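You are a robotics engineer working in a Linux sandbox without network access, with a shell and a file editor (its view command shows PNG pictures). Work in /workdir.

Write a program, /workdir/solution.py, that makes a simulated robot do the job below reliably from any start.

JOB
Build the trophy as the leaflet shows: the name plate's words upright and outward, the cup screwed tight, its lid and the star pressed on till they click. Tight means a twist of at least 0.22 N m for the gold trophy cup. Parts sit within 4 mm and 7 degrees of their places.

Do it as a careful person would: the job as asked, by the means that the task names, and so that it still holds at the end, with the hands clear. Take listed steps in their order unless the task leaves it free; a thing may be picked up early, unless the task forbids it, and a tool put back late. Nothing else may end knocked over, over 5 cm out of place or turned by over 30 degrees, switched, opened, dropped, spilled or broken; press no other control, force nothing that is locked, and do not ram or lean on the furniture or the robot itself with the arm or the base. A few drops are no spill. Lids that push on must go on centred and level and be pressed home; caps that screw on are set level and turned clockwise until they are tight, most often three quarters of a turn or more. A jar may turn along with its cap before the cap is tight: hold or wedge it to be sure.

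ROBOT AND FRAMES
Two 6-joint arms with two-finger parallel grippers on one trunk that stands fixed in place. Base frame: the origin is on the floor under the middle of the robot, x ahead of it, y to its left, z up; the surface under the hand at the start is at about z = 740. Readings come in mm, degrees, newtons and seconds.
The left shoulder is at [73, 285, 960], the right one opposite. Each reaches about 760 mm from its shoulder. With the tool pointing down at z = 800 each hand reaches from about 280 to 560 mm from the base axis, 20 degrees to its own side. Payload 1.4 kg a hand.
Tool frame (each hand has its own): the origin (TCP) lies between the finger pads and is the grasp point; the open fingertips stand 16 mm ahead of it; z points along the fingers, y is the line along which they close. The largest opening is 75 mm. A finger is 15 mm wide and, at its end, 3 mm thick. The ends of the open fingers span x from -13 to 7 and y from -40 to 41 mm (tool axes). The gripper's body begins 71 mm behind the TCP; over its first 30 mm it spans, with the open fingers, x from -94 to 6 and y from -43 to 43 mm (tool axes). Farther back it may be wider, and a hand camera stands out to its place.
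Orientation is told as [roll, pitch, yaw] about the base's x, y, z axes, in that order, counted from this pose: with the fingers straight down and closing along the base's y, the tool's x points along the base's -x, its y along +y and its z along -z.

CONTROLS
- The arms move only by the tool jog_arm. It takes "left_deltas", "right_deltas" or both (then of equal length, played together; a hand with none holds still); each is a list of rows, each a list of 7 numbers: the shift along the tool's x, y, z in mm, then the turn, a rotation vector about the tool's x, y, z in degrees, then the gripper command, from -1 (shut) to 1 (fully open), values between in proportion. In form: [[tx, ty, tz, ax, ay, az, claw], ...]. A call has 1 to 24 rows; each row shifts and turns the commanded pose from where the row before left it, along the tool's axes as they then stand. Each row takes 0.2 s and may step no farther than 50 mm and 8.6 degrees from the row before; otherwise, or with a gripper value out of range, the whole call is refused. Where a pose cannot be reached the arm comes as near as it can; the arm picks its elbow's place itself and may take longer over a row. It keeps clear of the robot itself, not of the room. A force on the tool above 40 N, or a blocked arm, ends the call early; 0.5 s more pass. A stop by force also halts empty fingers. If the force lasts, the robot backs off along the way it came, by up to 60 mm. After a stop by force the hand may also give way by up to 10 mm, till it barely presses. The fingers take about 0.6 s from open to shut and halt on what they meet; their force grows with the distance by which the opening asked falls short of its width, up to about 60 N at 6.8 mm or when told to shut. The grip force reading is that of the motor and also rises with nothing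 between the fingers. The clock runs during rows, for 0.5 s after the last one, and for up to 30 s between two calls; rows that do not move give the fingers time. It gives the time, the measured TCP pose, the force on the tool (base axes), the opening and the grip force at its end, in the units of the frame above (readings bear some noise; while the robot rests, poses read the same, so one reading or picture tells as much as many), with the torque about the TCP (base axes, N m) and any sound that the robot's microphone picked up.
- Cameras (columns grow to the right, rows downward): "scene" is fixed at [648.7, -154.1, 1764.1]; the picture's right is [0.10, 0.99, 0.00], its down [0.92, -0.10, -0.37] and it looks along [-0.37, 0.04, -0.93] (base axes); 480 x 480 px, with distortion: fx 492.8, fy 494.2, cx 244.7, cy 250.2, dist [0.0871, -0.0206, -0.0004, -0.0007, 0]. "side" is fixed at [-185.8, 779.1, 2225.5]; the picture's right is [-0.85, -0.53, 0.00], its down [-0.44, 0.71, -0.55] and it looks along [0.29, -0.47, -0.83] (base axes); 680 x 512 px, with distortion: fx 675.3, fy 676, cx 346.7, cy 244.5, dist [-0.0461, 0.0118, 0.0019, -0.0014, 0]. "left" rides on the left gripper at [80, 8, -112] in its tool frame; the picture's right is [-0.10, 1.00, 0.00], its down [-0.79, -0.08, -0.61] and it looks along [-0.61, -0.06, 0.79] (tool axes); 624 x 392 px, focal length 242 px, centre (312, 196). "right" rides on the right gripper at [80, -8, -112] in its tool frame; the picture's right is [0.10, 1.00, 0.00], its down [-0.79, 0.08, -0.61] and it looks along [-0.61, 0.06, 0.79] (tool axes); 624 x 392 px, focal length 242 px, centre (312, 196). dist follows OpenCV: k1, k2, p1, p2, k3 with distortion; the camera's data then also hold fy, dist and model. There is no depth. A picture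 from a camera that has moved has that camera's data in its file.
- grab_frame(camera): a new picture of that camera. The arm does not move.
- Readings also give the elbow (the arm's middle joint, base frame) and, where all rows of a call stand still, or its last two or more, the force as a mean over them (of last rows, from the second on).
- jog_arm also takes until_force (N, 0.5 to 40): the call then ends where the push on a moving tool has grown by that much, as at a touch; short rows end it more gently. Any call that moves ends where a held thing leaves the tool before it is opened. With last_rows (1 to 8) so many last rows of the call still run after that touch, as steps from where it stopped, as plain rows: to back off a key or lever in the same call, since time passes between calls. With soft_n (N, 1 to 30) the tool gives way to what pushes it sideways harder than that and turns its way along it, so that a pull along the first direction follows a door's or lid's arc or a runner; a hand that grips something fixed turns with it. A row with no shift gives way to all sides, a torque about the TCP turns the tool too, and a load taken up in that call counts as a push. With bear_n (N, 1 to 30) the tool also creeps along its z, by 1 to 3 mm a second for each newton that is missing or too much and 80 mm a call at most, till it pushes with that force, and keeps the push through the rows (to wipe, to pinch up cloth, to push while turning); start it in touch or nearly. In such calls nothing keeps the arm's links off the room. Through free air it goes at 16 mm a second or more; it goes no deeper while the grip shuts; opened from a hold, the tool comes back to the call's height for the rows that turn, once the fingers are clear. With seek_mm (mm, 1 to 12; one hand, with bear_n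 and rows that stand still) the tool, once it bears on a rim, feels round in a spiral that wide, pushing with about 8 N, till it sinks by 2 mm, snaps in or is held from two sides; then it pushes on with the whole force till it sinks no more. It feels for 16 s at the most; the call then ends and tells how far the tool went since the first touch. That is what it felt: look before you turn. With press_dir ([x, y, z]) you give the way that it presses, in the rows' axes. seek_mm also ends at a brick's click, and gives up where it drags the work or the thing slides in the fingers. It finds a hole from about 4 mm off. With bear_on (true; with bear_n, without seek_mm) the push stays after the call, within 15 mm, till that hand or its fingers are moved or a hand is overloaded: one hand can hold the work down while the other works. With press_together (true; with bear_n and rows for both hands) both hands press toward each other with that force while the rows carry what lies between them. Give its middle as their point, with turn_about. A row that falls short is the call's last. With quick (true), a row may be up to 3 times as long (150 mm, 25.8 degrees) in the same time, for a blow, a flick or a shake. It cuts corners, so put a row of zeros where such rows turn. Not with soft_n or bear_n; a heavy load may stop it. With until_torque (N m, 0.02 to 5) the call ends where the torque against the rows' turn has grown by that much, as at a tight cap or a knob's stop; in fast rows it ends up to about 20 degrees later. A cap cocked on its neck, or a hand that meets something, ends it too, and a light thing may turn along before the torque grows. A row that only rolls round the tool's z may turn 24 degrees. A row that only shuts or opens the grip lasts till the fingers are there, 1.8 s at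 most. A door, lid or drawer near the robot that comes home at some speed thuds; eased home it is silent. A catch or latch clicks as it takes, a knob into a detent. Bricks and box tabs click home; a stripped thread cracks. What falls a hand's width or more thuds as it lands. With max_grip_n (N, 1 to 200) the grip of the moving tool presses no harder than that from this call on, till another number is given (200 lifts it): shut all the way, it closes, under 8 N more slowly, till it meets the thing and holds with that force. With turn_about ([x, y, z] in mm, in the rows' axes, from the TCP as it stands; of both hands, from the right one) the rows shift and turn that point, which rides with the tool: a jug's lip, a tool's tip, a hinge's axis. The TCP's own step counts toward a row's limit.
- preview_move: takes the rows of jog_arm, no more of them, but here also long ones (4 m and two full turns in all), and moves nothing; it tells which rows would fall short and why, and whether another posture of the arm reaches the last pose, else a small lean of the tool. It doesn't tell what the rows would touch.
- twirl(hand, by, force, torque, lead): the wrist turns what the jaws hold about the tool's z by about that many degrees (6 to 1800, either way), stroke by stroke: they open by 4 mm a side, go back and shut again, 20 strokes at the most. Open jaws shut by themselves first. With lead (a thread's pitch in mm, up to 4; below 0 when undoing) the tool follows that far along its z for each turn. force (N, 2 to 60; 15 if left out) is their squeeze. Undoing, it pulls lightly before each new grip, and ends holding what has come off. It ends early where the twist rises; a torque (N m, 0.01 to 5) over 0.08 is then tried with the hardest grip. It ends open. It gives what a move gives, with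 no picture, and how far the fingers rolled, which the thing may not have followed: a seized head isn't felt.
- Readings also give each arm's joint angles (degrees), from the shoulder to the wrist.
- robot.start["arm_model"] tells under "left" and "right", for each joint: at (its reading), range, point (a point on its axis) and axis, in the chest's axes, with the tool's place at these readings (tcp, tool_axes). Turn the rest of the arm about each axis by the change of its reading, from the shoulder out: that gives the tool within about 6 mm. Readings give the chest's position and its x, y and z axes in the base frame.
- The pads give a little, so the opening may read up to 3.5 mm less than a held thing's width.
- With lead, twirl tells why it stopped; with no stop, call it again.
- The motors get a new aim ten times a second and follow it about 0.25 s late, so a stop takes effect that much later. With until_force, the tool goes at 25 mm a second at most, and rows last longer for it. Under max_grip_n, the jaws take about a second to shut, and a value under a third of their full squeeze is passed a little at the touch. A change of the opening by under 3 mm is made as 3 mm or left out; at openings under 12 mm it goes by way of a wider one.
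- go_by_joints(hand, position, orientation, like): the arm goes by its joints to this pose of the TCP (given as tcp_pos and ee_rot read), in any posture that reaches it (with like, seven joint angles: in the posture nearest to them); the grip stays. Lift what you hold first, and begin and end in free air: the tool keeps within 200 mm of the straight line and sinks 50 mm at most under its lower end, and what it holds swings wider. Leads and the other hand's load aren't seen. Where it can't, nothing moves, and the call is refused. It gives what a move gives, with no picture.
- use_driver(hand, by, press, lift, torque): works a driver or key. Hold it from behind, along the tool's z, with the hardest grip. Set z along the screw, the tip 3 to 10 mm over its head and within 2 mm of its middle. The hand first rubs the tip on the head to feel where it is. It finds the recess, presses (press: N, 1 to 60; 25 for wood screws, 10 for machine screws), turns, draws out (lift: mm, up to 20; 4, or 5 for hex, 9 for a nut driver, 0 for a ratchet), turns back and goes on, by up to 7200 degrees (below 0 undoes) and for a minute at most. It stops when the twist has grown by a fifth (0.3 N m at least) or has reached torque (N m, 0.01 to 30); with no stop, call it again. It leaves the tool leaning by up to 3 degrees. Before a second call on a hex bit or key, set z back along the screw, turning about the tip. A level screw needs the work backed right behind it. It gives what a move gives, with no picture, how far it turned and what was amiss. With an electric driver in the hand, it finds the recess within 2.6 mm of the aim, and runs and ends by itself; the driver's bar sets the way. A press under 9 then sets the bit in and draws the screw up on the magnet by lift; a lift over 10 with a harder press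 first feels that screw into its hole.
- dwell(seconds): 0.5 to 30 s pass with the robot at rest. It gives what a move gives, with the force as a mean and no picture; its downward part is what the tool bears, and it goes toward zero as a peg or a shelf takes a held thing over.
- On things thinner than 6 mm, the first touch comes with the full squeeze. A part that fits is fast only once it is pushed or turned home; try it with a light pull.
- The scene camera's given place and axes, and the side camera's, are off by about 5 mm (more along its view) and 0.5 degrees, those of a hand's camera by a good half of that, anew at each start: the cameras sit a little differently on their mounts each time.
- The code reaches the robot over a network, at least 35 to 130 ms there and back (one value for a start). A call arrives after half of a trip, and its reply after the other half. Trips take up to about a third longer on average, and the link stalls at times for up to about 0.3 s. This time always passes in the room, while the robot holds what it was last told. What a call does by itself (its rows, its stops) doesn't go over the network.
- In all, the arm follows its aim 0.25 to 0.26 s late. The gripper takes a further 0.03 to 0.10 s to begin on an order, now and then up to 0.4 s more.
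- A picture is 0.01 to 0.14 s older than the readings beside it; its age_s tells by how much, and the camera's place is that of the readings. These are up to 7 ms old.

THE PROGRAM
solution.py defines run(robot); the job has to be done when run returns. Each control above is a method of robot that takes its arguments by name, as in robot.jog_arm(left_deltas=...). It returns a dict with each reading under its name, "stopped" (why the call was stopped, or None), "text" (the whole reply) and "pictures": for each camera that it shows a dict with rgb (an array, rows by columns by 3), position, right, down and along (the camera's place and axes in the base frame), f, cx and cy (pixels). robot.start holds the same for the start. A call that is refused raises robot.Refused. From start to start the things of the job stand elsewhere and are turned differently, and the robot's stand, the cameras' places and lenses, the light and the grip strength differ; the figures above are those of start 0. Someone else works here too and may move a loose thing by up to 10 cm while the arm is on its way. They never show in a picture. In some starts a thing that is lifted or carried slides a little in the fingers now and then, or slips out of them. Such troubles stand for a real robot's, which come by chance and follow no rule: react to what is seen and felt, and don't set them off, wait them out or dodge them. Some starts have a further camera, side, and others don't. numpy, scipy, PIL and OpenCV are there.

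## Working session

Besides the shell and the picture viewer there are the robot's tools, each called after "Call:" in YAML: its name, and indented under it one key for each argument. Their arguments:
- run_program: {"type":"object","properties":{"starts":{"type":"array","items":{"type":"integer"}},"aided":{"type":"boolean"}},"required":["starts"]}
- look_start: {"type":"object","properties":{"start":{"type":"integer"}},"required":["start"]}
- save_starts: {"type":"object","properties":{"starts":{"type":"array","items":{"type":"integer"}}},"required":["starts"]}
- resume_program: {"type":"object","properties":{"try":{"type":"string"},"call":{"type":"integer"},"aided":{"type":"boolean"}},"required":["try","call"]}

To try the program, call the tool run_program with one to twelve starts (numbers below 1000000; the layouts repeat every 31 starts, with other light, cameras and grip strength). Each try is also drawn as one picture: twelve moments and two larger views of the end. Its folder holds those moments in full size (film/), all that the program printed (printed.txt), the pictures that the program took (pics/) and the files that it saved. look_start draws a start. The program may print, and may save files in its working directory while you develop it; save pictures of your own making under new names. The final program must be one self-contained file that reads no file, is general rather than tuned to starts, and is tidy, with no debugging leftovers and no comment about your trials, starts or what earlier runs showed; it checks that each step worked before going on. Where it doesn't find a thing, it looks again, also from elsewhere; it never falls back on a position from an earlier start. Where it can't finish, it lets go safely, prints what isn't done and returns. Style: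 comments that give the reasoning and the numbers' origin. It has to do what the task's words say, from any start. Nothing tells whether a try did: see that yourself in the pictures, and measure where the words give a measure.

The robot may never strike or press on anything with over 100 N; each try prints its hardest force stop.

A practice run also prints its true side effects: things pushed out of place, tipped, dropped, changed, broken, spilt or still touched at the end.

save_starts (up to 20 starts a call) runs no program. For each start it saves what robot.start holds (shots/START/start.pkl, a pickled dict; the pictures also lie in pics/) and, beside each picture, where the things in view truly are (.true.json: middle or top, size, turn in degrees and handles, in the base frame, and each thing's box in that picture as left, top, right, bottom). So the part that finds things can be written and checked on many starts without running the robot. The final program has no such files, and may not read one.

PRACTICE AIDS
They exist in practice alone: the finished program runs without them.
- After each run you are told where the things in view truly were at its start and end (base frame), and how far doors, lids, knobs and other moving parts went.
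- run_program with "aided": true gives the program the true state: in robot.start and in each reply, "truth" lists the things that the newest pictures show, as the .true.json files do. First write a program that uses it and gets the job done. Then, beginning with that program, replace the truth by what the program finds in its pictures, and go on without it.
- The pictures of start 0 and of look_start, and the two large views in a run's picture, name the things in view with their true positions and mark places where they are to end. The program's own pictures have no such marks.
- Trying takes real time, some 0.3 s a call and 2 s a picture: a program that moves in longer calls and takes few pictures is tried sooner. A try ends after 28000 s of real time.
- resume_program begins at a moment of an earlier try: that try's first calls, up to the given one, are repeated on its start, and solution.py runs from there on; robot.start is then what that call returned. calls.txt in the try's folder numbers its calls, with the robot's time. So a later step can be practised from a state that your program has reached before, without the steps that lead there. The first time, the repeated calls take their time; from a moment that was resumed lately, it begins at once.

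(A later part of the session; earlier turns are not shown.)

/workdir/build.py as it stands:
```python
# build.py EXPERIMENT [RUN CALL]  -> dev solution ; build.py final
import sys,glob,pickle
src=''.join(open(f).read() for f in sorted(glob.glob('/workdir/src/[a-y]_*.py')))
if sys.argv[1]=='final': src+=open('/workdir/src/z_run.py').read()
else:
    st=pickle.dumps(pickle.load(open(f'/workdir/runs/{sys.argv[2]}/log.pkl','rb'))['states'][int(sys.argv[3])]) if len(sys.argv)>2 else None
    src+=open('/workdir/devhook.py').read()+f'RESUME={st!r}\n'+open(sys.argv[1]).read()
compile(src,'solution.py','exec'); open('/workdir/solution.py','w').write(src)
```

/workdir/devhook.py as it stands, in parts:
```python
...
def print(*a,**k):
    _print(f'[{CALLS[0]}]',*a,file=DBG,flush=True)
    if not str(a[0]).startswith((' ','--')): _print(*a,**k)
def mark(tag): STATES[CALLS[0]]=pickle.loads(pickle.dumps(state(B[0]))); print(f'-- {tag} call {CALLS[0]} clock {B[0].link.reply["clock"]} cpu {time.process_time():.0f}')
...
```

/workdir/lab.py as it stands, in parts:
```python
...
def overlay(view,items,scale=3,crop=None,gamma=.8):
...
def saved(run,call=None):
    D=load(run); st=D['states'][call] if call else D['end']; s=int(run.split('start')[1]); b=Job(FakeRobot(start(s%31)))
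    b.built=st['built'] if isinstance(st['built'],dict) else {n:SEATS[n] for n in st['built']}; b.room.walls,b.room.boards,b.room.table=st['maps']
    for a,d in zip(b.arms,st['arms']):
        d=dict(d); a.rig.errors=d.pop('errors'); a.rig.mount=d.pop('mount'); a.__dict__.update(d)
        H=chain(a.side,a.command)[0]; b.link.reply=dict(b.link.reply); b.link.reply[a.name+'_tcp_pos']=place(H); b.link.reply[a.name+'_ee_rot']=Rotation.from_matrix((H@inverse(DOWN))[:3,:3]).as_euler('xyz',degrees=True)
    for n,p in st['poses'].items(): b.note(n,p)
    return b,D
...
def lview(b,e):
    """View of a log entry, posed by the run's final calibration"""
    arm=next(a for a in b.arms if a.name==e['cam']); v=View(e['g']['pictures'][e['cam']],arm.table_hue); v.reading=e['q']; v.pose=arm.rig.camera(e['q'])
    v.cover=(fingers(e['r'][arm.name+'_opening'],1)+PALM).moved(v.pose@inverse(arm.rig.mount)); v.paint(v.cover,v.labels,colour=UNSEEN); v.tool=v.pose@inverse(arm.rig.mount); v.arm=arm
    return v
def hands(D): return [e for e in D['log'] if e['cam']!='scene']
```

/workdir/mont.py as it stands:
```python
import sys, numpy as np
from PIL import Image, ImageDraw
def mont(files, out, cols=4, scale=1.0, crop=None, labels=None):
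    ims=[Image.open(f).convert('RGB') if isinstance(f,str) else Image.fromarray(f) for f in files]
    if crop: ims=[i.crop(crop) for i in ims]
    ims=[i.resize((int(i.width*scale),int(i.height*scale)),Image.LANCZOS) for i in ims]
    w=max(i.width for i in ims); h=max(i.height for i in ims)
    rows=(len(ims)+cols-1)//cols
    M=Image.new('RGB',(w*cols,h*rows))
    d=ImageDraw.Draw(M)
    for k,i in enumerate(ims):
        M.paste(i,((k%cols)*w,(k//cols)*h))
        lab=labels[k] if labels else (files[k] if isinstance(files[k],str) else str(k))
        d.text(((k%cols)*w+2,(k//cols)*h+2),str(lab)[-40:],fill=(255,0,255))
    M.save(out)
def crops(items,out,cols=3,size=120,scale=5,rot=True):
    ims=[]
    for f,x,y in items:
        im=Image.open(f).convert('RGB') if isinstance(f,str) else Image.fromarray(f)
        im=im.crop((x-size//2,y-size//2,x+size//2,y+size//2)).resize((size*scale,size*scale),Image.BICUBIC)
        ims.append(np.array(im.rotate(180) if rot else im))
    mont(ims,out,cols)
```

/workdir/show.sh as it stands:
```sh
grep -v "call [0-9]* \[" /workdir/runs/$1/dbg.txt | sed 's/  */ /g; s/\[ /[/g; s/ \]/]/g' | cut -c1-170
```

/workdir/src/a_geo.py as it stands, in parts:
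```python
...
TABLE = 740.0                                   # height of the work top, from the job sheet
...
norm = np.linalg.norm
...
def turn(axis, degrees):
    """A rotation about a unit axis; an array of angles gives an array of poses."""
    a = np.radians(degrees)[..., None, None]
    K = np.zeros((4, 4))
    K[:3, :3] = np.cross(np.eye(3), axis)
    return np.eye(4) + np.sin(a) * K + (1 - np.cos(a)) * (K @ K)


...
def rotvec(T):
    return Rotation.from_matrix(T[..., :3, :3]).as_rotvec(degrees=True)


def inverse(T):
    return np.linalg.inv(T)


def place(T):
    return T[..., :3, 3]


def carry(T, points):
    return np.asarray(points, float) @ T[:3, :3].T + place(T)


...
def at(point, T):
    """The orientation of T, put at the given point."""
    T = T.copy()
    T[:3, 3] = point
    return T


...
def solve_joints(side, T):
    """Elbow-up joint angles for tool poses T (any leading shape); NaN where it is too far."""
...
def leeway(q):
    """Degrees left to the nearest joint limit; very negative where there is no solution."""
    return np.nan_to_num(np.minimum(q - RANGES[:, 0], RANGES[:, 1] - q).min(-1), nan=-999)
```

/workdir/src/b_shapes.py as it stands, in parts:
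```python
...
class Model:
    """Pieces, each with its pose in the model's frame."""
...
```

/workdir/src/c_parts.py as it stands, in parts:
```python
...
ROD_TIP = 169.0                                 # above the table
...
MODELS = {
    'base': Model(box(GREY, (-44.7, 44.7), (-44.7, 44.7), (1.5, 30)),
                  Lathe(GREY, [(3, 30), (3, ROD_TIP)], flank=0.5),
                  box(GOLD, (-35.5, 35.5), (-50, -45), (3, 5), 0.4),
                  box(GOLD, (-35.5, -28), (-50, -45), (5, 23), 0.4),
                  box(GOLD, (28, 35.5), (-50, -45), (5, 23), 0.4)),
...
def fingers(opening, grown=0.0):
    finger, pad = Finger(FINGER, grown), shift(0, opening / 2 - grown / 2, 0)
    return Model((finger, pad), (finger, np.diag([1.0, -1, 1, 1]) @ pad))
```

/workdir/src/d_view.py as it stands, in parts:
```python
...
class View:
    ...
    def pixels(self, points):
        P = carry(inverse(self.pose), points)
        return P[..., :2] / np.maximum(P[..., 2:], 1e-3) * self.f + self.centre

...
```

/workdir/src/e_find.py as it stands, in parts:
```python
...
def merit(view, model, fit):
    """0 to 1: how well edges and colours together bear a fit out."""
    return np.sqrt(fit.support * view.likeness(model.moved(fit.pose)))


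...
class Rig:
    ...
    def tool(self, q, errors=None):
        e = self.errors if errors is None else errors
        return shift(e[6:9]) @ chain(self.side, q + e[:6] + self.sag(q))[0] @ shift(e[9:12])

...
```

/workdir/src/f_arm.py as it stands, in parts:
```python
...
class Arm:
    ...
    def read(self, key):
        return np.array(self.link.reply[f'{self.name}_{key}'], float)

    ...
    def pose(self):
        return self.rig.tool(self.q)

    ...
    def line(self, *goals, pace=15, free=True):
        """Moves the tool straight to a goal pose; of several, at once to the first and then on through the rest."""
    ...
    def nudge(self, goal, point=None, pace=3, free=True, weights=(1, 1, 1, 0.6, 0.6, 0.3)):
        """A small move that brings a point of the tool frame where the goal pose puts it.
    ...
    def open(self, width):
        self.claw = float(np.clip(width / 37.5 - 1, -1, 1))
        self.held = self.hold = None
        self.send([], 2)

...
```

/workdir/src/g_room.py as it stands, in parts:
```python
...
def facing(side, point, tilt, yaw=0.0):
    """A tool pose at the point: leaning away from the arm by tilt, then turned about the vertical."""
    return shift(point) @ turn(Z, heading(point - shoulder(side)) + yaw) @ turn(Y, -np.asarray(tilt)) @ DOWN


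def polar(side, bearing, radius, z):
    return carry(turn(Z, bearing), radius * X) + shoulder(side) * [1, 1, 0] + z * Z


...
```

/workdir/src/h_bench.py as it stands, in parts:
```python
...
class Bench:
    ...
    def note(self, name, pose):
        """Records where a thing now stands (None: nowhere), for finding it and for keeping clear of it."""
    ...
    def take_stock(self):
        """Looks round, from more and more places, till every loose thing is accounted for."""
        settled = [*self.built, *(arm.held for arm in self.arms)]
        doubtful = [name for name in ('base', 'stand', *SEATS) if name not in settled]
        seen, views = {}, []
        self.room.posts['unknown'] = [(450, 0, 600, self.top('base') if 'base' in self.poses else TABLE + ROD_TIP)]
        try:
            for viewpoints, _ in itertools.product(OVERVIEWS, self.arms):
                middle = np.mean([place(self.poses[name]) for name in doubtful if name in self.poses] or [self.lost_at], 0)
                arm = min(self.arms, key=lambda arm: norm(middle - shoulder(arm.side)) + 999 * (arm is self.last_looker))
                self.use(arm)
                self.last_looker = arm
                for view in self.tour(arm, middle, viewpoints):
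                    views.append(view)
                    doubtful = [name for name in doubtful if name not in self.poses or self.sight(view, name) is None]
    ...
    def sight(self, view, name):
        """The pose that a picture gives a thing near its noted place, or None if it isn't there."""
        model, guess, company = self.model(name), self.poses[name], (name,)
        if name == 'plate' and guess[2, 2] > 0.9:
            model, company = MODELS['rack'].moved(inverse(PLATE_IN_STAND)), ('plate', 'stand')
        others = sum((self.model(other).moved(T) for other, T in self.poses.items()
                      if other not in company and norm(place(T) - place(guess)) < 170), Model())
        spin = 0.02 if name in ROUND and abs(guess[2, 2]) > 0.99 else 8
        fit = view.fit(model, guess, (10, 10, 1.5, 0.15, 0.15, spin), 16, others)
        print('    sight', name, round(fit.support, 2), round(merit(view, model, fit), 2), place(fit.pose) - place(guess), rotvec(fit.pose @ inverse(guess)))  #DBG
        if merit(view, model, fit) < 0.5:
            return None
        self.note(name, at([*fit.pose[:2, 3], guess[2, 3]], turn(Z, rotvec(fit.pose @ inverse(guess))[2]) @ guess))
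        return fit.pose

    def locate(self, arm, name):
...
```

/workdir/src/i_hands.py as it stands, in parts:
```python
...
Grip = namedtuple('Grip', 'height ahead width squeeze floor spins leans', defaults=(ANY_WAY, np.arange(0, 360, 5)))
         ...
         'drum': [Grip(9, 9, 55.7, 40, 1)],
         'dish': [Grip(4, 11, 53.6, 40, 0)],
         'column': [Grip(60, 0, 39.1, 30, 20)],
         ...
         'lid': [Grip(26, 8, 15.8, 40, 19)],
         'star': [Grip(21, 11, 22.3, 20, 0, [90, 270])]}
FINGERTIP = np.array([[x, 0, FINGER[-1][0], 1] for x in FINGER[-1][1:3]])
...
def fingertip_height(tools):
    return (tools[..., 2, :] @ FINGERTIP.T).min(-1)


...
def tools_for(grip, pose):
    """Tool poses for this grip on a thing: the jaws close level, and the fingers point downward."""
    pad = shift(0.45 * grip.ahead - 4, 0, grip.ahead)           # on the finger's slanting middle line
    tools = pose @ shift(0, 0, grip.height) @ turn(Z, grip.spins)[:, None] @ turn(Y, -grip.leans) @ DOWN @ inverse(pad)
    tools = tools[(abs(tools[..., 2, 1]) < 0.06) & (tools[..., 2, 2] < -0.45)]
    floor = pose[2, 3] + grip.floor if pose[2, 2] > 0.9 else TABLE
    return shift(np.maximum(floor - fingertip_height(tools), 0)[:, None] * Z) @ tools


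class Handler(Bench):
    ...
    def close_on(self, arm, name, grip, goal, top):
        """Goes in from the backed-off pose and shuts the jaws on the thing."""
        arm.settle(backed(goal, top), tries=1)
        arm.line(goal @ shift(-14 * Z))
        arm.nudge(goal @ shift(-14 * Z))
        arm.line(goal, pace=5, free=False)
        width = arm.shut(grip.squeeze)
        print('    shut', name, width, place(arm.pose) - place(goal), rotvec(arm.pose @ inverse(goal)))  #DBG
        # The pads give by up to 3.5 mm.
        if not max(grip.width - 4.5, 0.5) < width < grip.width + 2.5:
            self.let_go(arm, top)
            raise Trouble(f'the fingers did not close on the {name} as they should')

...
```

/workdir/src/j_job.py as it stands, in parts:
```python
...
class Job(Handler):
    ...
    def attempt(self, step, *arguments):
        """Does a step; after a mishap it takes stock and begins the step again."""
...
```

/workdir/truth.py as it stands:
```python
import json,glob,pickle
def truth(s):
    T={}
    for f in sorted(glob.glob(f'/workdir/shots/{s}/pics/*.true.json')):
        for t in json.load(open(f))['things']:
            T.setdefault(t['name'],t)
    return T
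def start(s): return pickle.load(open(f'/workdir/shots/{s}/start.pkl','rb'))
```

```bash
cd /workdir; ./show.sh 038_start8 | head -170
```

```text
[310] bring cup right 0.2 9.999999999999998
[313] sight cup 0.12 0.14 [8.63 -2.25 -0.35] [-0.01 -0. -0.]
[313] Mishap: the cup is not where it was.
[313] place_cup>bring>fetch>locate
[320] sight base 0.73 0.68 [-1.7 -0.07 1.55] [0.06 0.24 0.44]
[320] sight stand 0.6 0.56 [-2.76 0.58 0.08] [0.01 -0. 0.14]
[320] sight cup 0.26 0.36 [25.46 -18.52 0.32] [0. 0.01 0.]
[320] sight lid 0.67 0.79 [-0.27 0.28 -0.11] [0.01 0. -0.]
[320] sight star 0.35 0.26 [-5.38 7.69 -0.04] [0. -0. -6.74]
[322] sight cup 0.14 0.21 [10.04 -8.34 0.14] [-0. -0. 0.]
[322] sight star 0.43 0.4 [2.08 -0.43 0.04] [0. -0. 0.01]
[324] sight cup 0.06 0.06 [4.4 -2.05 0.06] [-0. -0. 0.]
[324] sight star 0.34 0.26 [-4.33 0.94 -0.12] [0. -0. -0.67]
[324] stock ['cup', 'star'] {'cup': array([509.2 , -270.12, 740.])}
[327] sight star 0.56 0.0 [-8.13 2.86 -0.27] [0. -0. -2.07]
[329] sight star 0.33 0.26 [-21.58 19.91 -1.13] [0. 0. -0.37]
[331] sight star 0.84 0.64 [2.65 -1.95 0.09] [0. -0. -0.55]
[331] bring cup right 0.2 10.000000000000002
[335] sight cup 0.88 0.91 [-2.16 -0.56 2.11] [0.02 0.08 0.]
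[340] shut cup 53.9 [1.59 1.6 0.54] [0.13 -0.14 -0.27]
[342] hold cup 0.83 0.89 [0.24 -3.4 0.24] [0.01 0.4 -0.] 53.9
[345] hold cup 0.82 0.89 [0.24 -0.03 -0.03] [0.06 0.22 -0.01] 53.9
[345] sight base 0.75 0.69 [1.61 0.25 2.44] [0.19 0.24 -0.41]
[350] hold cup 0.82 0.88 [0.05 -0.02 -0.05] [0.01 0.02 -0.] 53.9
[350] sight base 0.77 0.7 [0.36 -0.04 2.08] [0.27 0.24 0.11]
[350] -- over cup call 350 clock 578.2 cpu 4
[353] tap [-2.51 4.44] [-2.5 4.34 4.44] [-2.29 3.96 1.17] [1.3 0.4 4.4]
[357] tap [0. 0.] [-0.04 0.16 5.36] [0.68 0.74 0.82] [-0.5 0. 6.2]
[360] tap [-0.25 -0.25] [0.1 -0.07 6.51] [0.95 0.28 0.83] [-0.4 0. 4.8]
[363] tap [-0.5 -0.25] [-0.49 -0.47 5.74] [0.89 0.16 0.7] [-2.4 -0.5 3.]
[365] tap [-0.75 -0.25] [-0.16 -0.05 6.79] [0.92 0.45 0.8] [-1. -0.5 4.5]
[367] tap [-0.75 -0.25] [-1.36 -0.71 6.84] [-0.11 -0.3 0.91] [-0.1 0. 5.1]
[369] tap [-1.25 0.] [-0.94 0.2 6.2] [-1.2 0.71 -3.22] [-0.3 0.4 -1.2]
[372] sight base 0.76 0.68 [-1.12 0.97 1.92] [0.21 0.2 -0.03]
[372] inspect cup 0.86 0.89 [0.92 0.34 1.13]
[373] truth cup [311.0, -158.0, 933.0] y67 t0 | base [310.0, -156.0, 824.0] y-150 t0
[373] -- cup call 373 clock 607.8 cpu 5
[376] sight base 0.72 0.68 [2.05 2.17 2.83] [0.31 0.5 0.15]
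[382] twist 30 0.0 0.4 [-1.2 -0.8 8.9] [-2.53 -0.74 -1.82]
[383] twist 60 0.03 0.3 [-2.3 0.5 9.6] [-2.73 -0.45 -1.79]
[384] twist 90 0.07 0.4 [-1.8 0.3 8.6] [-2.12 -0.17 -1.87]
[385] twist 120 0.04 0.4 [-1.6 -1.1 9.5] [-2.12 0.21 -2.26]
[386] twist 150 0.06 0.6 [0.7 1.4 7.8] [-1.85 -0.07 -2.2]
[387] twist 180 0.09 0.0 [2.6 1.4 10.1] [-1.72 0.33 -2.48]
[390] truth cup [311.0, -158.0, 932.0] y-113 t0 | base [310.0, -156.0, 824.0] y-150 t0
[393] sight base 0.76 0.7 [0.04 0.45 2.78] [0.38 0.63 -1.23]
[398] twist 210 0.06 0.5 [-2.3 0. 8.3] [-2.72 -0.38 -1.92]
[399] twist 240 0.04 0.2 [-1.2 0.4 9.] [-2.75 -0.03 -2.17]
[400] twist 270 0.04 0.6 [-2.6 -1.1 7.7] [-2.16 0.29 -2.07]
[401] twist 300 0.05 0.6 [1.3 1.8 10.7] [-2. -0.12 -2.15]
[402] twist 330 0.02 0.6 [-1.3 0.4 8.4] [-1.53 -0.21 -2.48]
[403] twist 360 0.02 0.2 [0.5 0.4 9.4] [-1.81 -0.56 -2.67]
[406] truth cup [312.0, -158.0, 932.0] y67 t0 | base [310.0, -156.0, 824.0] y-150 t0
[409] sight base 0.73 0.68 [0.77 -0. 3.02] [0.35 0.5 -0.13]
[412] twist 390 0.0 0.3 [-3.6 -0.9 7.9] [-3.05 -1.05 -1.87]
[413] twist 420 0.05 0.4 [-0.3 0.2 9.2] [-3.22 -0.98 -1.72]
[414] twist 450 0.07 0.7 [-1. 0.6 9.1] [-3.09 -0.78 -1.98]
[415] twist 480 0.07 0.7 [0.3 1. 9.5] [-2.93 -0.59 -2.16]
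[416] twist 510 0.07 0.7 [0.9 0.8 11.1] [-2.97 -0.12 -2.5]
[417] twist 540 0.05 0.1 [1.1 2. 8.6] [-2.66 0. -2.5]
[420] truth cup [312.0, -158.0, 931.0] y-114 t0 | base [310.0, -156.0, 824.0] y-150 t0
[423] sight base 0.72 0.67 [-0.09 0.13 2.93] [0.38 0.5 0.6]
[427] twist 570 0.06 0.2 [-2. -0.7 8.8] [-3.09 -0.82 -1.92]
[428] twist 600 0.06 0.5 [-1.7 1. 8.7] [-3.04 -0.71 -2.01]
[429] twist 630 0.05 0.7 [-1.6 1.4 10.2] [-3. -0.61 -1.95]
[430] twist 660 0.03 0.7 [0. 1.4 11.1] [-2.48 -0.71 -2.19]
[431] twist 690 0.06 0.8 [-0.9 0.2 9.2] [-2.41 -0.29 -2.33]
[432] twist 720 0.04 0.3 [2.7 1.7 10.9] [-2.39 -0.34 -2.52]
[435] truth cup [312.0, -158.0, 931.0] y66 t0 | base [310.0, -156.0, 824.0] y-150 t0
[438] sight base 0.73 0.68 [-0.36 -0.06 3.25] [0.39 0.57 -0.34]
[443] twist 750 0.06 0.6 [-2.5 0.4 9.3] [-3.12 -0.9 -1.72]
[444] twist 780 0.05 0.5 [-1.3 0.8 9.4] [-2.87 -0.6 -1.94]
[445] twist 810 0.06 0.5 [0.2 0.7 9.] [-2.86 -0.54 -1.9]
[446] twist 840 0.02 0.7 [-0.7 0.1 9.6] [-2.45 -0.19 -2.18]
[447] twist 870 0.06 0.6 [-0.3 0.2 10.7] [-2.5 -0.18 -2.35]
[448] twist 900 0.08 0.4 [1.8 1.8 11.] [-2.17 0.14 -2.79]
[451] truth cup [312.0, -158.0, 930.0] y-113 t0 | base [310.0, -156.0, 824.0] y-150 t0
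[454] sight base 0.72 0.67 [0.72 -0.48 3.] [0.35 0.45 0.6]
[459] twist 930 0.03 0.6 [-1.8 -0.4 10.1] [-3.63 -0.36 -1.64]
[460] twist 960 0.03 0.6 [-0.1 0. 10.3] [-3.25 -0.25 -1.88]
[461] twist 990 0.01 0.6 [-1.8 0.7 9.1] [-3. -0.25 -2.01]
[462] twist 1020 0.07 0.5 [0.2 1.3 10.6] [-2.82 -0.01 -2.06]
[463] twist 1050 0.08 0.7 [0.6 0.6 10.7] [-2.51 -0.03 -2.12]
[464] twist 1080 0.02 0.3 [1.4 3. 11.4] [-2.4 -0.18 -2.71]
[467] truth cup [312.0, -158.0, 930.0] y66 t0 | base [310.0, -156.0, 824.0] y-150 t0
[470] sight base 0.73 0.68 [-0.16 -0.05 2.7] [0.28 0.5 -0.08]
[475] twist 1110 0.05 1.2 [-0.7 1. 11.3] [-2.81 -1.67 -1.7]
[476] twist 1140 0.06 1.0 [0.2 -1. 9.3] [-3.37 -1.67 -1.55]
[477] twist 1170 0.05 0.8 [0.5 -1.9 10.5] [-3.82 -0.4 -1.71]
[478] twist 1200 0.05 1.0 [-1.1 -0.8 11.2] [-3.3 -0.6 -2.04]
[479] twist 1230 0.07 1.1 [-0.1 -0.6 9.7] [-3.15 0.13 -2.08]
[480] twist 1260 0.05 0.9 [-1.9 1.6 8.6] [-2.54 0.18 -2.47]
[483] truth cup [312.0, -159.0, 929.0] y-115 t0 | base [310.0, -156.0, 824.0] y-151 t0
[486] sight base 0.73 0.68 [-0.72 0.54 2.61] [0.38 0.64 -1.08]
[491] twist 1290 0.07 0.3 [-2.7 -0.2 8.4] [-2.37 -0.19 -1.52]
[492] twist 1320 0.06 0.7 [-1.8 1.2 15.6] [-2.88 -0.07 -2.35]
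[493] twist 1350 0.04 0.9 [0.4 0.2 15.5] [-2.29 -0.57 -2.26]
[494] twist 1380 0.08 0.6 [-0.6 -0.7 14.9] [-1.98 -0.53 -2.61]
[495] twist 1410 0.02 0.6 [0.6 1.4 14.9] [-1.92 -0.73 -2.9]
[496] twist 1440 0.04 0.6 [1.7 2.7 13.3] [-1.98 -1.19 -2.83]
[499] truth cup [312.0, -159.0, 929.0] y64 t0 | base [310.0, -156.0, 824.0] y-151 t0
[502] sight base 0.74 0.68 [-0. -0.49 2.76] [0.34 0.62 0.23]
[507] twist 1470 0.15 1.1 [-1.4 -0.9 16.2] [-2.66 -0.72 -2.21]
[508] twist 1500 0.11 1.4 [-0.6 -1.7 14.2] [-2.79 -0.07 -2.14]
[509] twist 1530 0.14 1.7 [-2.9 -1.3 14.4] [-2.46 -0.22 -2.13]
[510] twist 1560 0.18 1.8 [0.1 1. 15.5] [-2.35 -0.66 -2.45]
[511] twist 1590 0.23 2.0 [2.2 1.8 15.3] [-2.52 -0.85 -2.63]
[512] twist 1620 0.35 2.7 [3. 1.7 16.5] [-3. -3.55 -2.8]
[515] truth cup [311.0, -162.0, 928.0] y-113 t0 | base [310.0, -159.0, 824.0] y-154 t0
[518] sight base 0.71 0.67 [-0.04 -3.41 3.04] [0.24 0.54 -3.09]
[523] twist 1650 0.4 3.4 [-0.2 -0.1 15.5] [-2.78 1.43 -2.87]
[526] truth cup [312.0, -160.0, 928.0] y-140 t0 | base [311.0, -158.0, 824.0] y-156 t0
[528] -- screw call 528 clock 898.6 cpu 15
[528] bring lid right 6.3 14.999999999999998
[531] sight lid 0.94 0.94 [3.27 2.26 0.64] [0.04 0.02 0.]
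[536] shut lid 13.9 [-0.83 -2.07 -3.17] [-0.58 0.38 0.02]
[538] hold lid 0.88 0.9 [1.43 -3.11 0.74] [-0.04 -0.61 -0.01] 13.9
[541] hold lid 0.84 0.85 [0.04 0.07 0.03] [-0.08 -0.05 -0.02] 13.9
[541] sight base 0.68 0.72 [-0.96 3. -0.65] [0.08 0.34 -0.89]
[545] hold lid 0.81 0.84 [0.1 -0.03 -0.02] [-0.06 0.1 -0.02] 13.9
[545] sight base 0.72 0.68 [-0.72 -0.27 0.05] [0.03 0.06 -0.75]
[545] -- over lid call 545 clock 927.2 cpu 16
[549] tap [-2.49 -4.45] [-2.63 -4.51 4.55] [-2.81 -5.46 2.18] [-0.5 0.3 3.6]
[553] tap [0. 0.] [-0.73 -0.12 7.24] [-0.68 0.12 2.05] [-1.7 0.7 4.5]
[555] tap [0.5 0.] [0.42 0.05 7.53] [-0.04 -0.59 2.15] [-1.1 -0.9 3.3]
[559] tap [0.75 0.5] [0.48 0.43 6.71] [0.45 -0.02 1.78] [-2.5 -0.7 3.5]
[563] tap [0.25 1.25] [0.45 1.06 6.92] [-0.22 1.5 1.89] [-2.4 -0.6 2.7]
[567] tap [1.25 0.5] [0.83 0.58 7.09] [0.16 -0.45 1.87] [-2.3 -0.8 5.]
[571] tap [1.5 0.5] [1.52 0.56 7.82] [2.22 -0.1 -2.76] [-0.2 -1. 2.3]
[572] press 10 [1.39 -0.09 6.2] [300.65 -156.61 986.09] 
[573] press 16 [1.95 -0.9 12.78] [299.66 -156.71 984.74] 
[574] press 22 [1.62 -1.41 19.74] [299.3 -156.43 982.87] snap
[578] sight base 0.74 0.77 [0.46 0.51 -0.27] [0.02 0.32 0.73]
[578] inspect lid 0.78 0.81 [-0.12 0.84 2.15]
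[579] truth lid [312.0, -160.0, 967.0] y37 t0 | base [311.0, -158.0, 824.0] y-156 t0
[579] -- lid call 579 clock 969.5 cpu 18
[579] bring star right 8.5 59.99999999999999
[582] sight star 0.81 0.79 [-1.34 6.35 0.45] [0. 0. -0.22]
[588] Mishap: the right arm stopped: stopped in row 1 (right hand): the held thing left the tool; the commanded pose is now the measured one.
[588] place_star>bring>fetch>close_on>shut>send
[595] stock ['base', 'stand', 'star'] {}
[597] stock ['base', 'stand', 'star'] {}
[597] stock ['base', 'stand', 'star'] {}
[597] stock ['base', 'stand', 'star'] {}
[597] Mishap: not to be found: base, stand, star.
[597] recover>take_stock
[601] stock ['base', 'stand', 'star'] {}
[601] stock ['base', 'stand', 'star'] {}
[601] stock ['base', 'stand', 'star'] {}
[601] stock ['base', 'stand', 'star'] {}
[601] Mishap: not to be found: base, stand, star.
[601] recover>take_stock
[605] stock ['base', 'stand', 'star'] {}
[605] stock ['base', 'stand', 'star'] {}
[605] stock ['base', 'stand', 'star'] {}
[605] stock ['base', 'stand', 'star'] {}
[605] Mishap: not to be found: base, stand, star.
[605] recover>take_stock
[609] stock ['base', 'stand', 'star'] {}
[609] stock ['base', 'stand', 'star'] {}
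[609] stock ['base', 'stand', 'star'] {}
[609] stock ['base', 'stand', 'star'] {}
[609] Mishap: not to be found: base, stand, star.
[609] recover>take_stock
[613] stock ['base', 'stand', 'star'] {}
[613] stock ['base', 'stand', 'star'] {}
[613] stock ['base', 'stand', 'star'] {}
[613] stock ['base', 'stand', 'star'] {}
[613] Mishap: not to be found: base, stand, star.
[613] recover>take_stock
```

View /workdir/runs/038_start8/film.png

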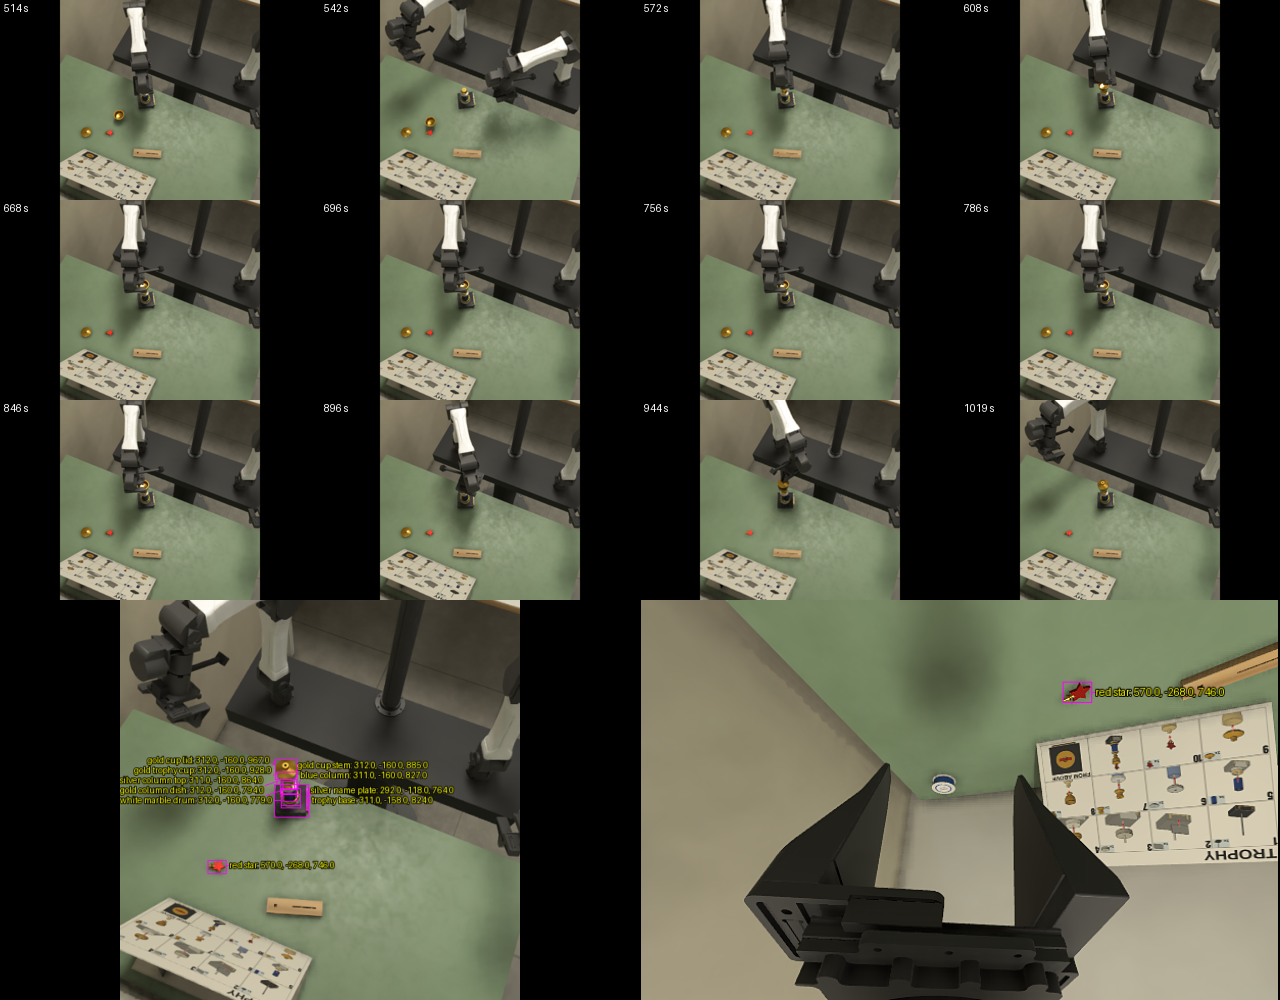

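```bash
cd /workdir; grep -n "^58[0-9]\|^59[0-2]" runs/038_start8/calls.txt | cut -c1-300; cat > tmp/s1.py <<'E'
exec(open('lab.py').read())
b,D=saved('038_start8',579)
e=[e for e in D['log'] if e['call']==582][0]; v=lview(b,e)
for m in D['moves']:
    if 579<m['call']<592: print(m['call'],m['who'],place(v.arm.rig.tool(m['q'])),m['err'],m['F'],m['free'])
P=b.sight(v,'star'); print(P)
m=[m for m in D['moves'] if m['call']<588][-1]; T=v.arm.rig.tool(m['q']); print(inverse(P)@T); print('tip',fingertip_height(T))
u=v.pixels(place(P)); im=overlay(v,[(MODELS['star'],P)],4,(u[0],u[1],70)); 
v2=copy.copy(v); v2.cover=Model(); im2=overlay(v2,[(fingers(22.3),T)],4,(u[0],u[1],70))
cv2.imwrite('tmp/a.png',np.hstack([im,im2])[...,::-1])
print([t for t in e['g']['truth'] if 'star' in t['name']])
E
python tmp/s1.py
```

```text
580:580 971.5 s jog_arm
581:581 976.6 s jog_arm
582:582 976.7 s grab_frame
583:583 978.0 s jog_arm
584:584 979.2 s jog_arm
585:585 980.3 s jog_arm
586:586 981.7 s jog_arm
587:587 984.5 s jog_arm
588:588 985.4 s go_by_joints
589:589 986.2 s go_by_joints
590:590 987.2 s jog_arm
591:591 988.0 s go_by_joints
592:592 989.2 s jog_arm
581 swing [ 551.67 -235.31  792.51] [1.08 1.94 1.74] [-2.4  0.   0.5] True
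583 nudge [ 550.56 -232.15  791.77] [ 1.05 -0.97  0.78] [ 0.8  0.4 -0.4] True
584 line [ 555.2  -248.11  765.78] [-0.75 -0.91 -0.74] [-2.4 -0.9  1. ] True
585 nudge [ 557.42 -247.25  766.78] [1.25 0.48 1.  ] [ 1.   1.2 -0.4] True
586 line [ 560.6  -253.96  759.41] [1.64 0.8  4.29] [0.  0.7 1.4] False
    sight star 0.81 0.79 [-1.34  6.35  0.45] [ 0.    0.   -0.22]
[[  -0.93   -0.04   -0.37  569.32]
 [  -0.37    0.09    0.93 -280.84]
 [  -0.      1.     -0.1   748.35]
 [   0.      0.      0.      1.  ]]
[[ 0.    1.   -0.01 -1.82]
 [ 0.5  -0.01 -0.87 13.71]
 [-0.87 -0.   -0.5  27.01]
 [ 0.    0.    0.    1.  ]]
tip 744.7366378101917
[{'name': 'red star', 'centre': [567.0, -265.0, 746.0], 'size': [36.0, 14.0, 49.0], 'yaw': -158.0, 'tilt': 95, 'foot_top_z': [737.0, 755.0]}]
```

View /workdir/tmp/a.png

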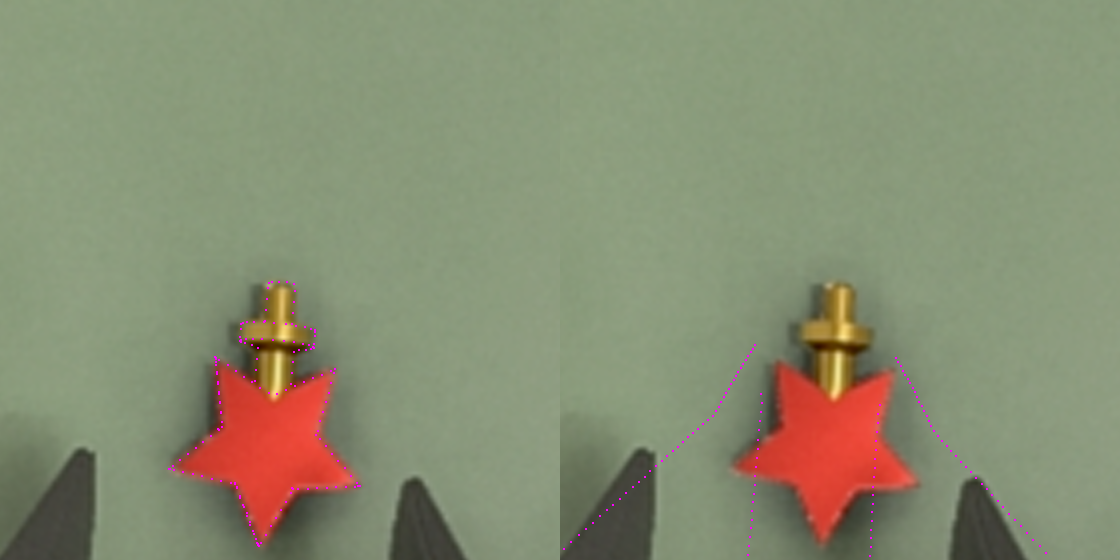

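```bash
cd /workdir; cat > tmp/s2.py <<'E'
exec(open('lab.py').read())
rs=np.arange(120,600,5)
for z in (950,1012,1030,1050):
  for roll in (0,45,90):
    out=[]
    for tilt,sw in ((0,0),(5,0),(10,0),(15,0),(20,0),(30,0)):
        T=np.array([facing(1,polar(1,0,r,z),tilt)@turn(Z,roll) for r in rs]); ok=leeway(solve_joints(1,T))>3
        out.append((tilt,)+((rs[ok].min(),rs[ok].max()) if ok.any() else (None,)))
    print(z,roll,[tuple(int(x) if x is not None else None for x in o) for o in out])
E
python tmp/s2.py
```

```text
950 0 [(0, 120, 405), (5, 120, 440), (10, 120, 470), (15, 120, 495), (20, 120, 515), (30, 120, 565)]
950 45 [(0, 120, 415), (5, 120, 450), (10, 120, 485), (15, 120, 510), (20, 120, 530), (30, 120, 575)]
950 90 [(0, 120, 445), (5, 120, 485), (10, 120, 515), (15, 120, 540), (20, 120, 565), (30, 120, 595)]
1012 0 [(0, 155, 295), (5, 125, 360), (10, 120, 410), (15, 120, 445), (20, 120, 480), (30, 120, 530)]
1012 45 [(0, 165, 305), (5, 135, 375), (10, 120, 420), (15, 120, 460), (20, 120, 495), (30, 120, 545)]
1012 90 [(0, 195, 335), (5, 155, 410), (10, 135, 460), (15, 120, 500), (20, 120, 530), (30, 120, 580)]
1030 0 [(0, None), (5, 170, 315), (10, 135, 380), (15, 120, 425), (20, 120, 465), (30, 120, 515)]
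1030 45 [(0, None), (5, 175, 330), (10, 145, 395), (15, 125, 440), (20, 120, 480), (30, 120, 530)]
1030 90 [(0, None), (5, 200, 365), (10, 160, 435), (15, 140, 480), (20, 130, 515), (30, 120, 565)]
1050 0 [(0, None), (5, None), (10, 185, 330), (15, 145, 395), (20, 125, 440), (30, 120, 500)]
1050 45 [(0, None), (5, None), (10, 190, 350), (15, 155, 410), (20, 130, 455), (30, 120, 515)]
1050 90 [(0, None), (5, None), (10, 205, 390), (15, 170, 455), (20, 150, 495), (30, 130, 555)]
```

```bash
cd /workdir; python - <<'E'
def sub(f,a,b,c=1):
    s=open(f).read(); assert a in s,(f,a); open(f,'w').write(s.replace(a,b,c))
f='src/i_hands.py'
sub(f,"'star': [Grip(21, 11, 22.3, 20, 0, [90, 270])]","'star': [Grip(35.9, 9, 36.1, 25, 0, [90, 270])]")
sub(f,"Grip(4, 11, 53.6, 40, 0)","Grip(4, 10, 53.6, 40, -1.5)")
sub(f,"if pose[2, 2] > 0.9 else TABLE\n","if pose[2, 2] > 0.9 else TABLE - 1.5\n")
sub(f,'''        arm.line(goal, pace=5, free=False)
''','''        arm.line(goal, pace=5, free=False)
        if norm(place(arm.pose) - place(goal)) > 2.5:
            arm.nudge(goal, free=False)
''')
f='src/h_bench.py'
sub(f,'''        self.room.posts['unknown'] = [(450, 0, 600, self.top('base') if 'base' in self.poses else TABLE + ROD_TIP)]
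''','''        # A thing that has been moved may be anywhere within 100 mm of where it was.
        self.room.posts['unknown'] = [(x, y, radius + 100, top) for name in (*doubtful, 'rod')
                                      for x, y, radius, top in self.room.posts.get(name, ())]
''')
sub(f,'''        fit = view.fit(model, guess, (10, 10, 1.5, 0.15, 0.15, spin), 16, others)
        print('    sight', name, round(fit.support, 2), round(merit(view, model, fit), 2), place(fit.pose) - place(guess), rotvec(fit.pose @ inverse(guess)))  #DBG
        if merit(view, model, fit) < 0.5:
            return None
        self.note(name, at([*fit.pose[:2, 3], guess[2, 3]], turn(Z, rotvec(fit.pose @ inverse(guess))[2]) @ guess))
        return fit.pose
''','''        for reach in (12, 30):
            fit = view.fit(model, guess, (10, 10, 1.5, 0.15, 0.15, spin), reach, others)
            print('    sight', name, round(fit.support, 2), round(merit(view, model, fit), 2), place(fit.pose) - place(guess), rotvec(fit.pose @ inverse(guess)))  #DBG
            if merit(view, model, fit) > 0.5 and norm(place(fit.pose) - place(guess)) < 22:
                self.note(name, at([*fit.pose[:2, 3], guess[2, 3]], turn(Z, rotvec(fit.pose @ inverse(guess))[2]) @ guess))
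                return fit.pose
        return None
''')
E
cat > x6.py <<'E'
def experiment(b):
    b.attempt(b.place_star); mark('star')
E
python build.py x6.py 038_start8 579
```

```text
(no output)
```

Call:
resume_program:
  try: "038_start8"
  call: 579
  aided: true

```text
start 8: the program ran to its end; ended at 1016 s after 31 calls; force stops 0; side effects: none; picture: runs/039_start8/film.png
truly, at the start (base frame, mm): trophy base middle [316.0, -122.0, 824.0], turned 13.0 degrees; silver name plate middle [580.0, 2.0, 763.0], turned -71.0 degrees; white marble drum middle [336.0, 79.0, 749.0], turned 4.0 degrees; gold column dish middle [489.0, -349.0, 746.0], turned -119.0 degrees; blue column middle [456.0, 321.0, 775.0], turned 109.0 degrees; silver column top middle [361.0, -422.0, 748.0], turned -136.0 degrees; gold cup stem middle [448.0, -67.0, 754.0], turned 97.0 degrees; gold trophy cup middle [464.0, -247.0, 769.0], turned 40.0 degrees; gold cup lid middle [614.0, -383.0, 755.0], turned -8.0 degrees; red star middle [567.0, -265.0, 746.0], turned -158.0 degrees; parts stand middle [589.0, -21.0, 747.0], turned -71.0 degrees
truly, at the end (base frame, mm): trophy base middle [311.0, -158.0, 824.0], turned -156.0 degrees; silver name plate middle [292.0, -118.0, 764.0], turned -156.0 degrees; white marble drum middle [312.0, -160.0, 779.0], turned -32.0 degrees; gold column dish middle [312.0, -160.0, 794.0], turned -95.0 degrees; blue column middle [311.0, -160.0, 827.0], turned 38.0 degrees; silver column top middle [311.0, -160.0, 864.0], turned -106.0 degrees; gold cup stem middle [312.0, -160.0, 885.0], turned 78.0 degrees; gold trophy cup middle [312.0, -160.0, 928.0], turned -140.0 degrees; gold cup lid middle [312.0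, -160.0, 967.0], turned 37.0 degrees; red star middle [312.0, -160.0, 999.0], turned 120.0 degrees
```

```bash
cd /workdir; ./show.sh 039_start8 | head -70; head -3 runs/039_start8/calls.txt; tail -2 runs/039_start8/calls.txt
```

```text
[579] bring star right 8.4 59.99999999999999
[582] sight star 0.79 0.78 [-0.93 6.55 -0.13] [0. 0. 0.61]
[586] shut star 34.9 [-1.29 -0.22 1.59] [-0.43 0.29 0.12]
[588] hold star 0.67 0.73 [0.9 -2.86 -0.03] [-0.14 -0.82 0.23] 34.9
[591] hold star 0.8 0.77 [-0.44 0.17 1.01] [-0.14 -0.6 0.23] 34.9
[591] sight base 0.83 0.77 [0.35 -6.89 -1.75] [0.02 -0.01 -0.08]
[596] hold star 0.82 0.78 [-0.24 0.12 0.38] [-0.12 -0.44 0.2] 34.9
[596] sight base 0.76 0.74 [-0.06 0.27 -1.33] [0.01 0.02 -0.]
[596] -- over star call 596 clock 999.1 cpu 3
[600] tap [-2.66 4.35] [-2.35 4.97 4.77] [-2.45 3.92 -0.08] [0.6 0.3 1.1]
[604] tap [0. 0.] [0.47 -0.49 4.29] [0.57 -0.36 -5.74] [-1.1 -0.2 -0.2]
[605] lowered [-0.06 0.05 -5.12] [0.3 0.8 1.]
[606] truth star [312.0, -161.0, 1001.0] y119 t1 | lid [312.0, -160.0, 967.0] y37 t0
[609] sight base 0.74 0.72 [-0.01 -0.24 -4.14] [-0.03 0.04 0.02]
[609] inspect star 0.74 0.66 [-0.04 -0.23 1.14]
[610] truth star [312.0, -160.0, 999.0] y120 t0 | base [311.0, -158.0, 824.0] y-156 t0
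[610] -- star call 610 clock 1015.0 cpu 4
1 0.8 s go_by_joints
2 1.8 s jog_arm
3 2.6 s go_by_joints
609 1015.1 s grab_frame
610 1015.8 s grab_frame
```

```bash
cd /workdir; grep "call [0-9]* \[" runs/039_start8/dbg.txt | cut -c1-250 | tail; grep "call [0-9]* \[" runs/038_start8/dbg.txt | grep -i "heard\|snap\|thud" | cut -c1-200; python - <<'E'
exec(open('lab.py').read())
b,D=saved('039_start8')
ims=[]
for e in hands(D)[-3:]:
    v=lview(b,e); u=v.pixels(carry(b.poses['base'],[0,0,250])); ims.append(overlay(v,[],3,(u[0],u[1],70)))
cv2.imwrite('tmp/a.png',np.hstack(ims)[...,::-1])
print([t for t in D['log'][-1]['g']['truth'] if 'star' in t['name'] or 'lid' in t['name']])
E
```

```text
[574]    call 574 ['heard: snap']
[{'name': 'gold cup lid', 'centre': [312.0, -160.0, 967.0], 'size': [56.0, 56.0, 30.0], 'yaw': 37.0, 'tilt': 0, 'foot_top_z': [952.0, 982.0]}, {'name': 'red star', 'centre': [312.0, -160.0, 999.0], 'size': [36.0, 14.0, 49.0], 'yaw': 120.0, 'tilt': 0, 'foot_top_z': [975.0, 1024.0]}]
```

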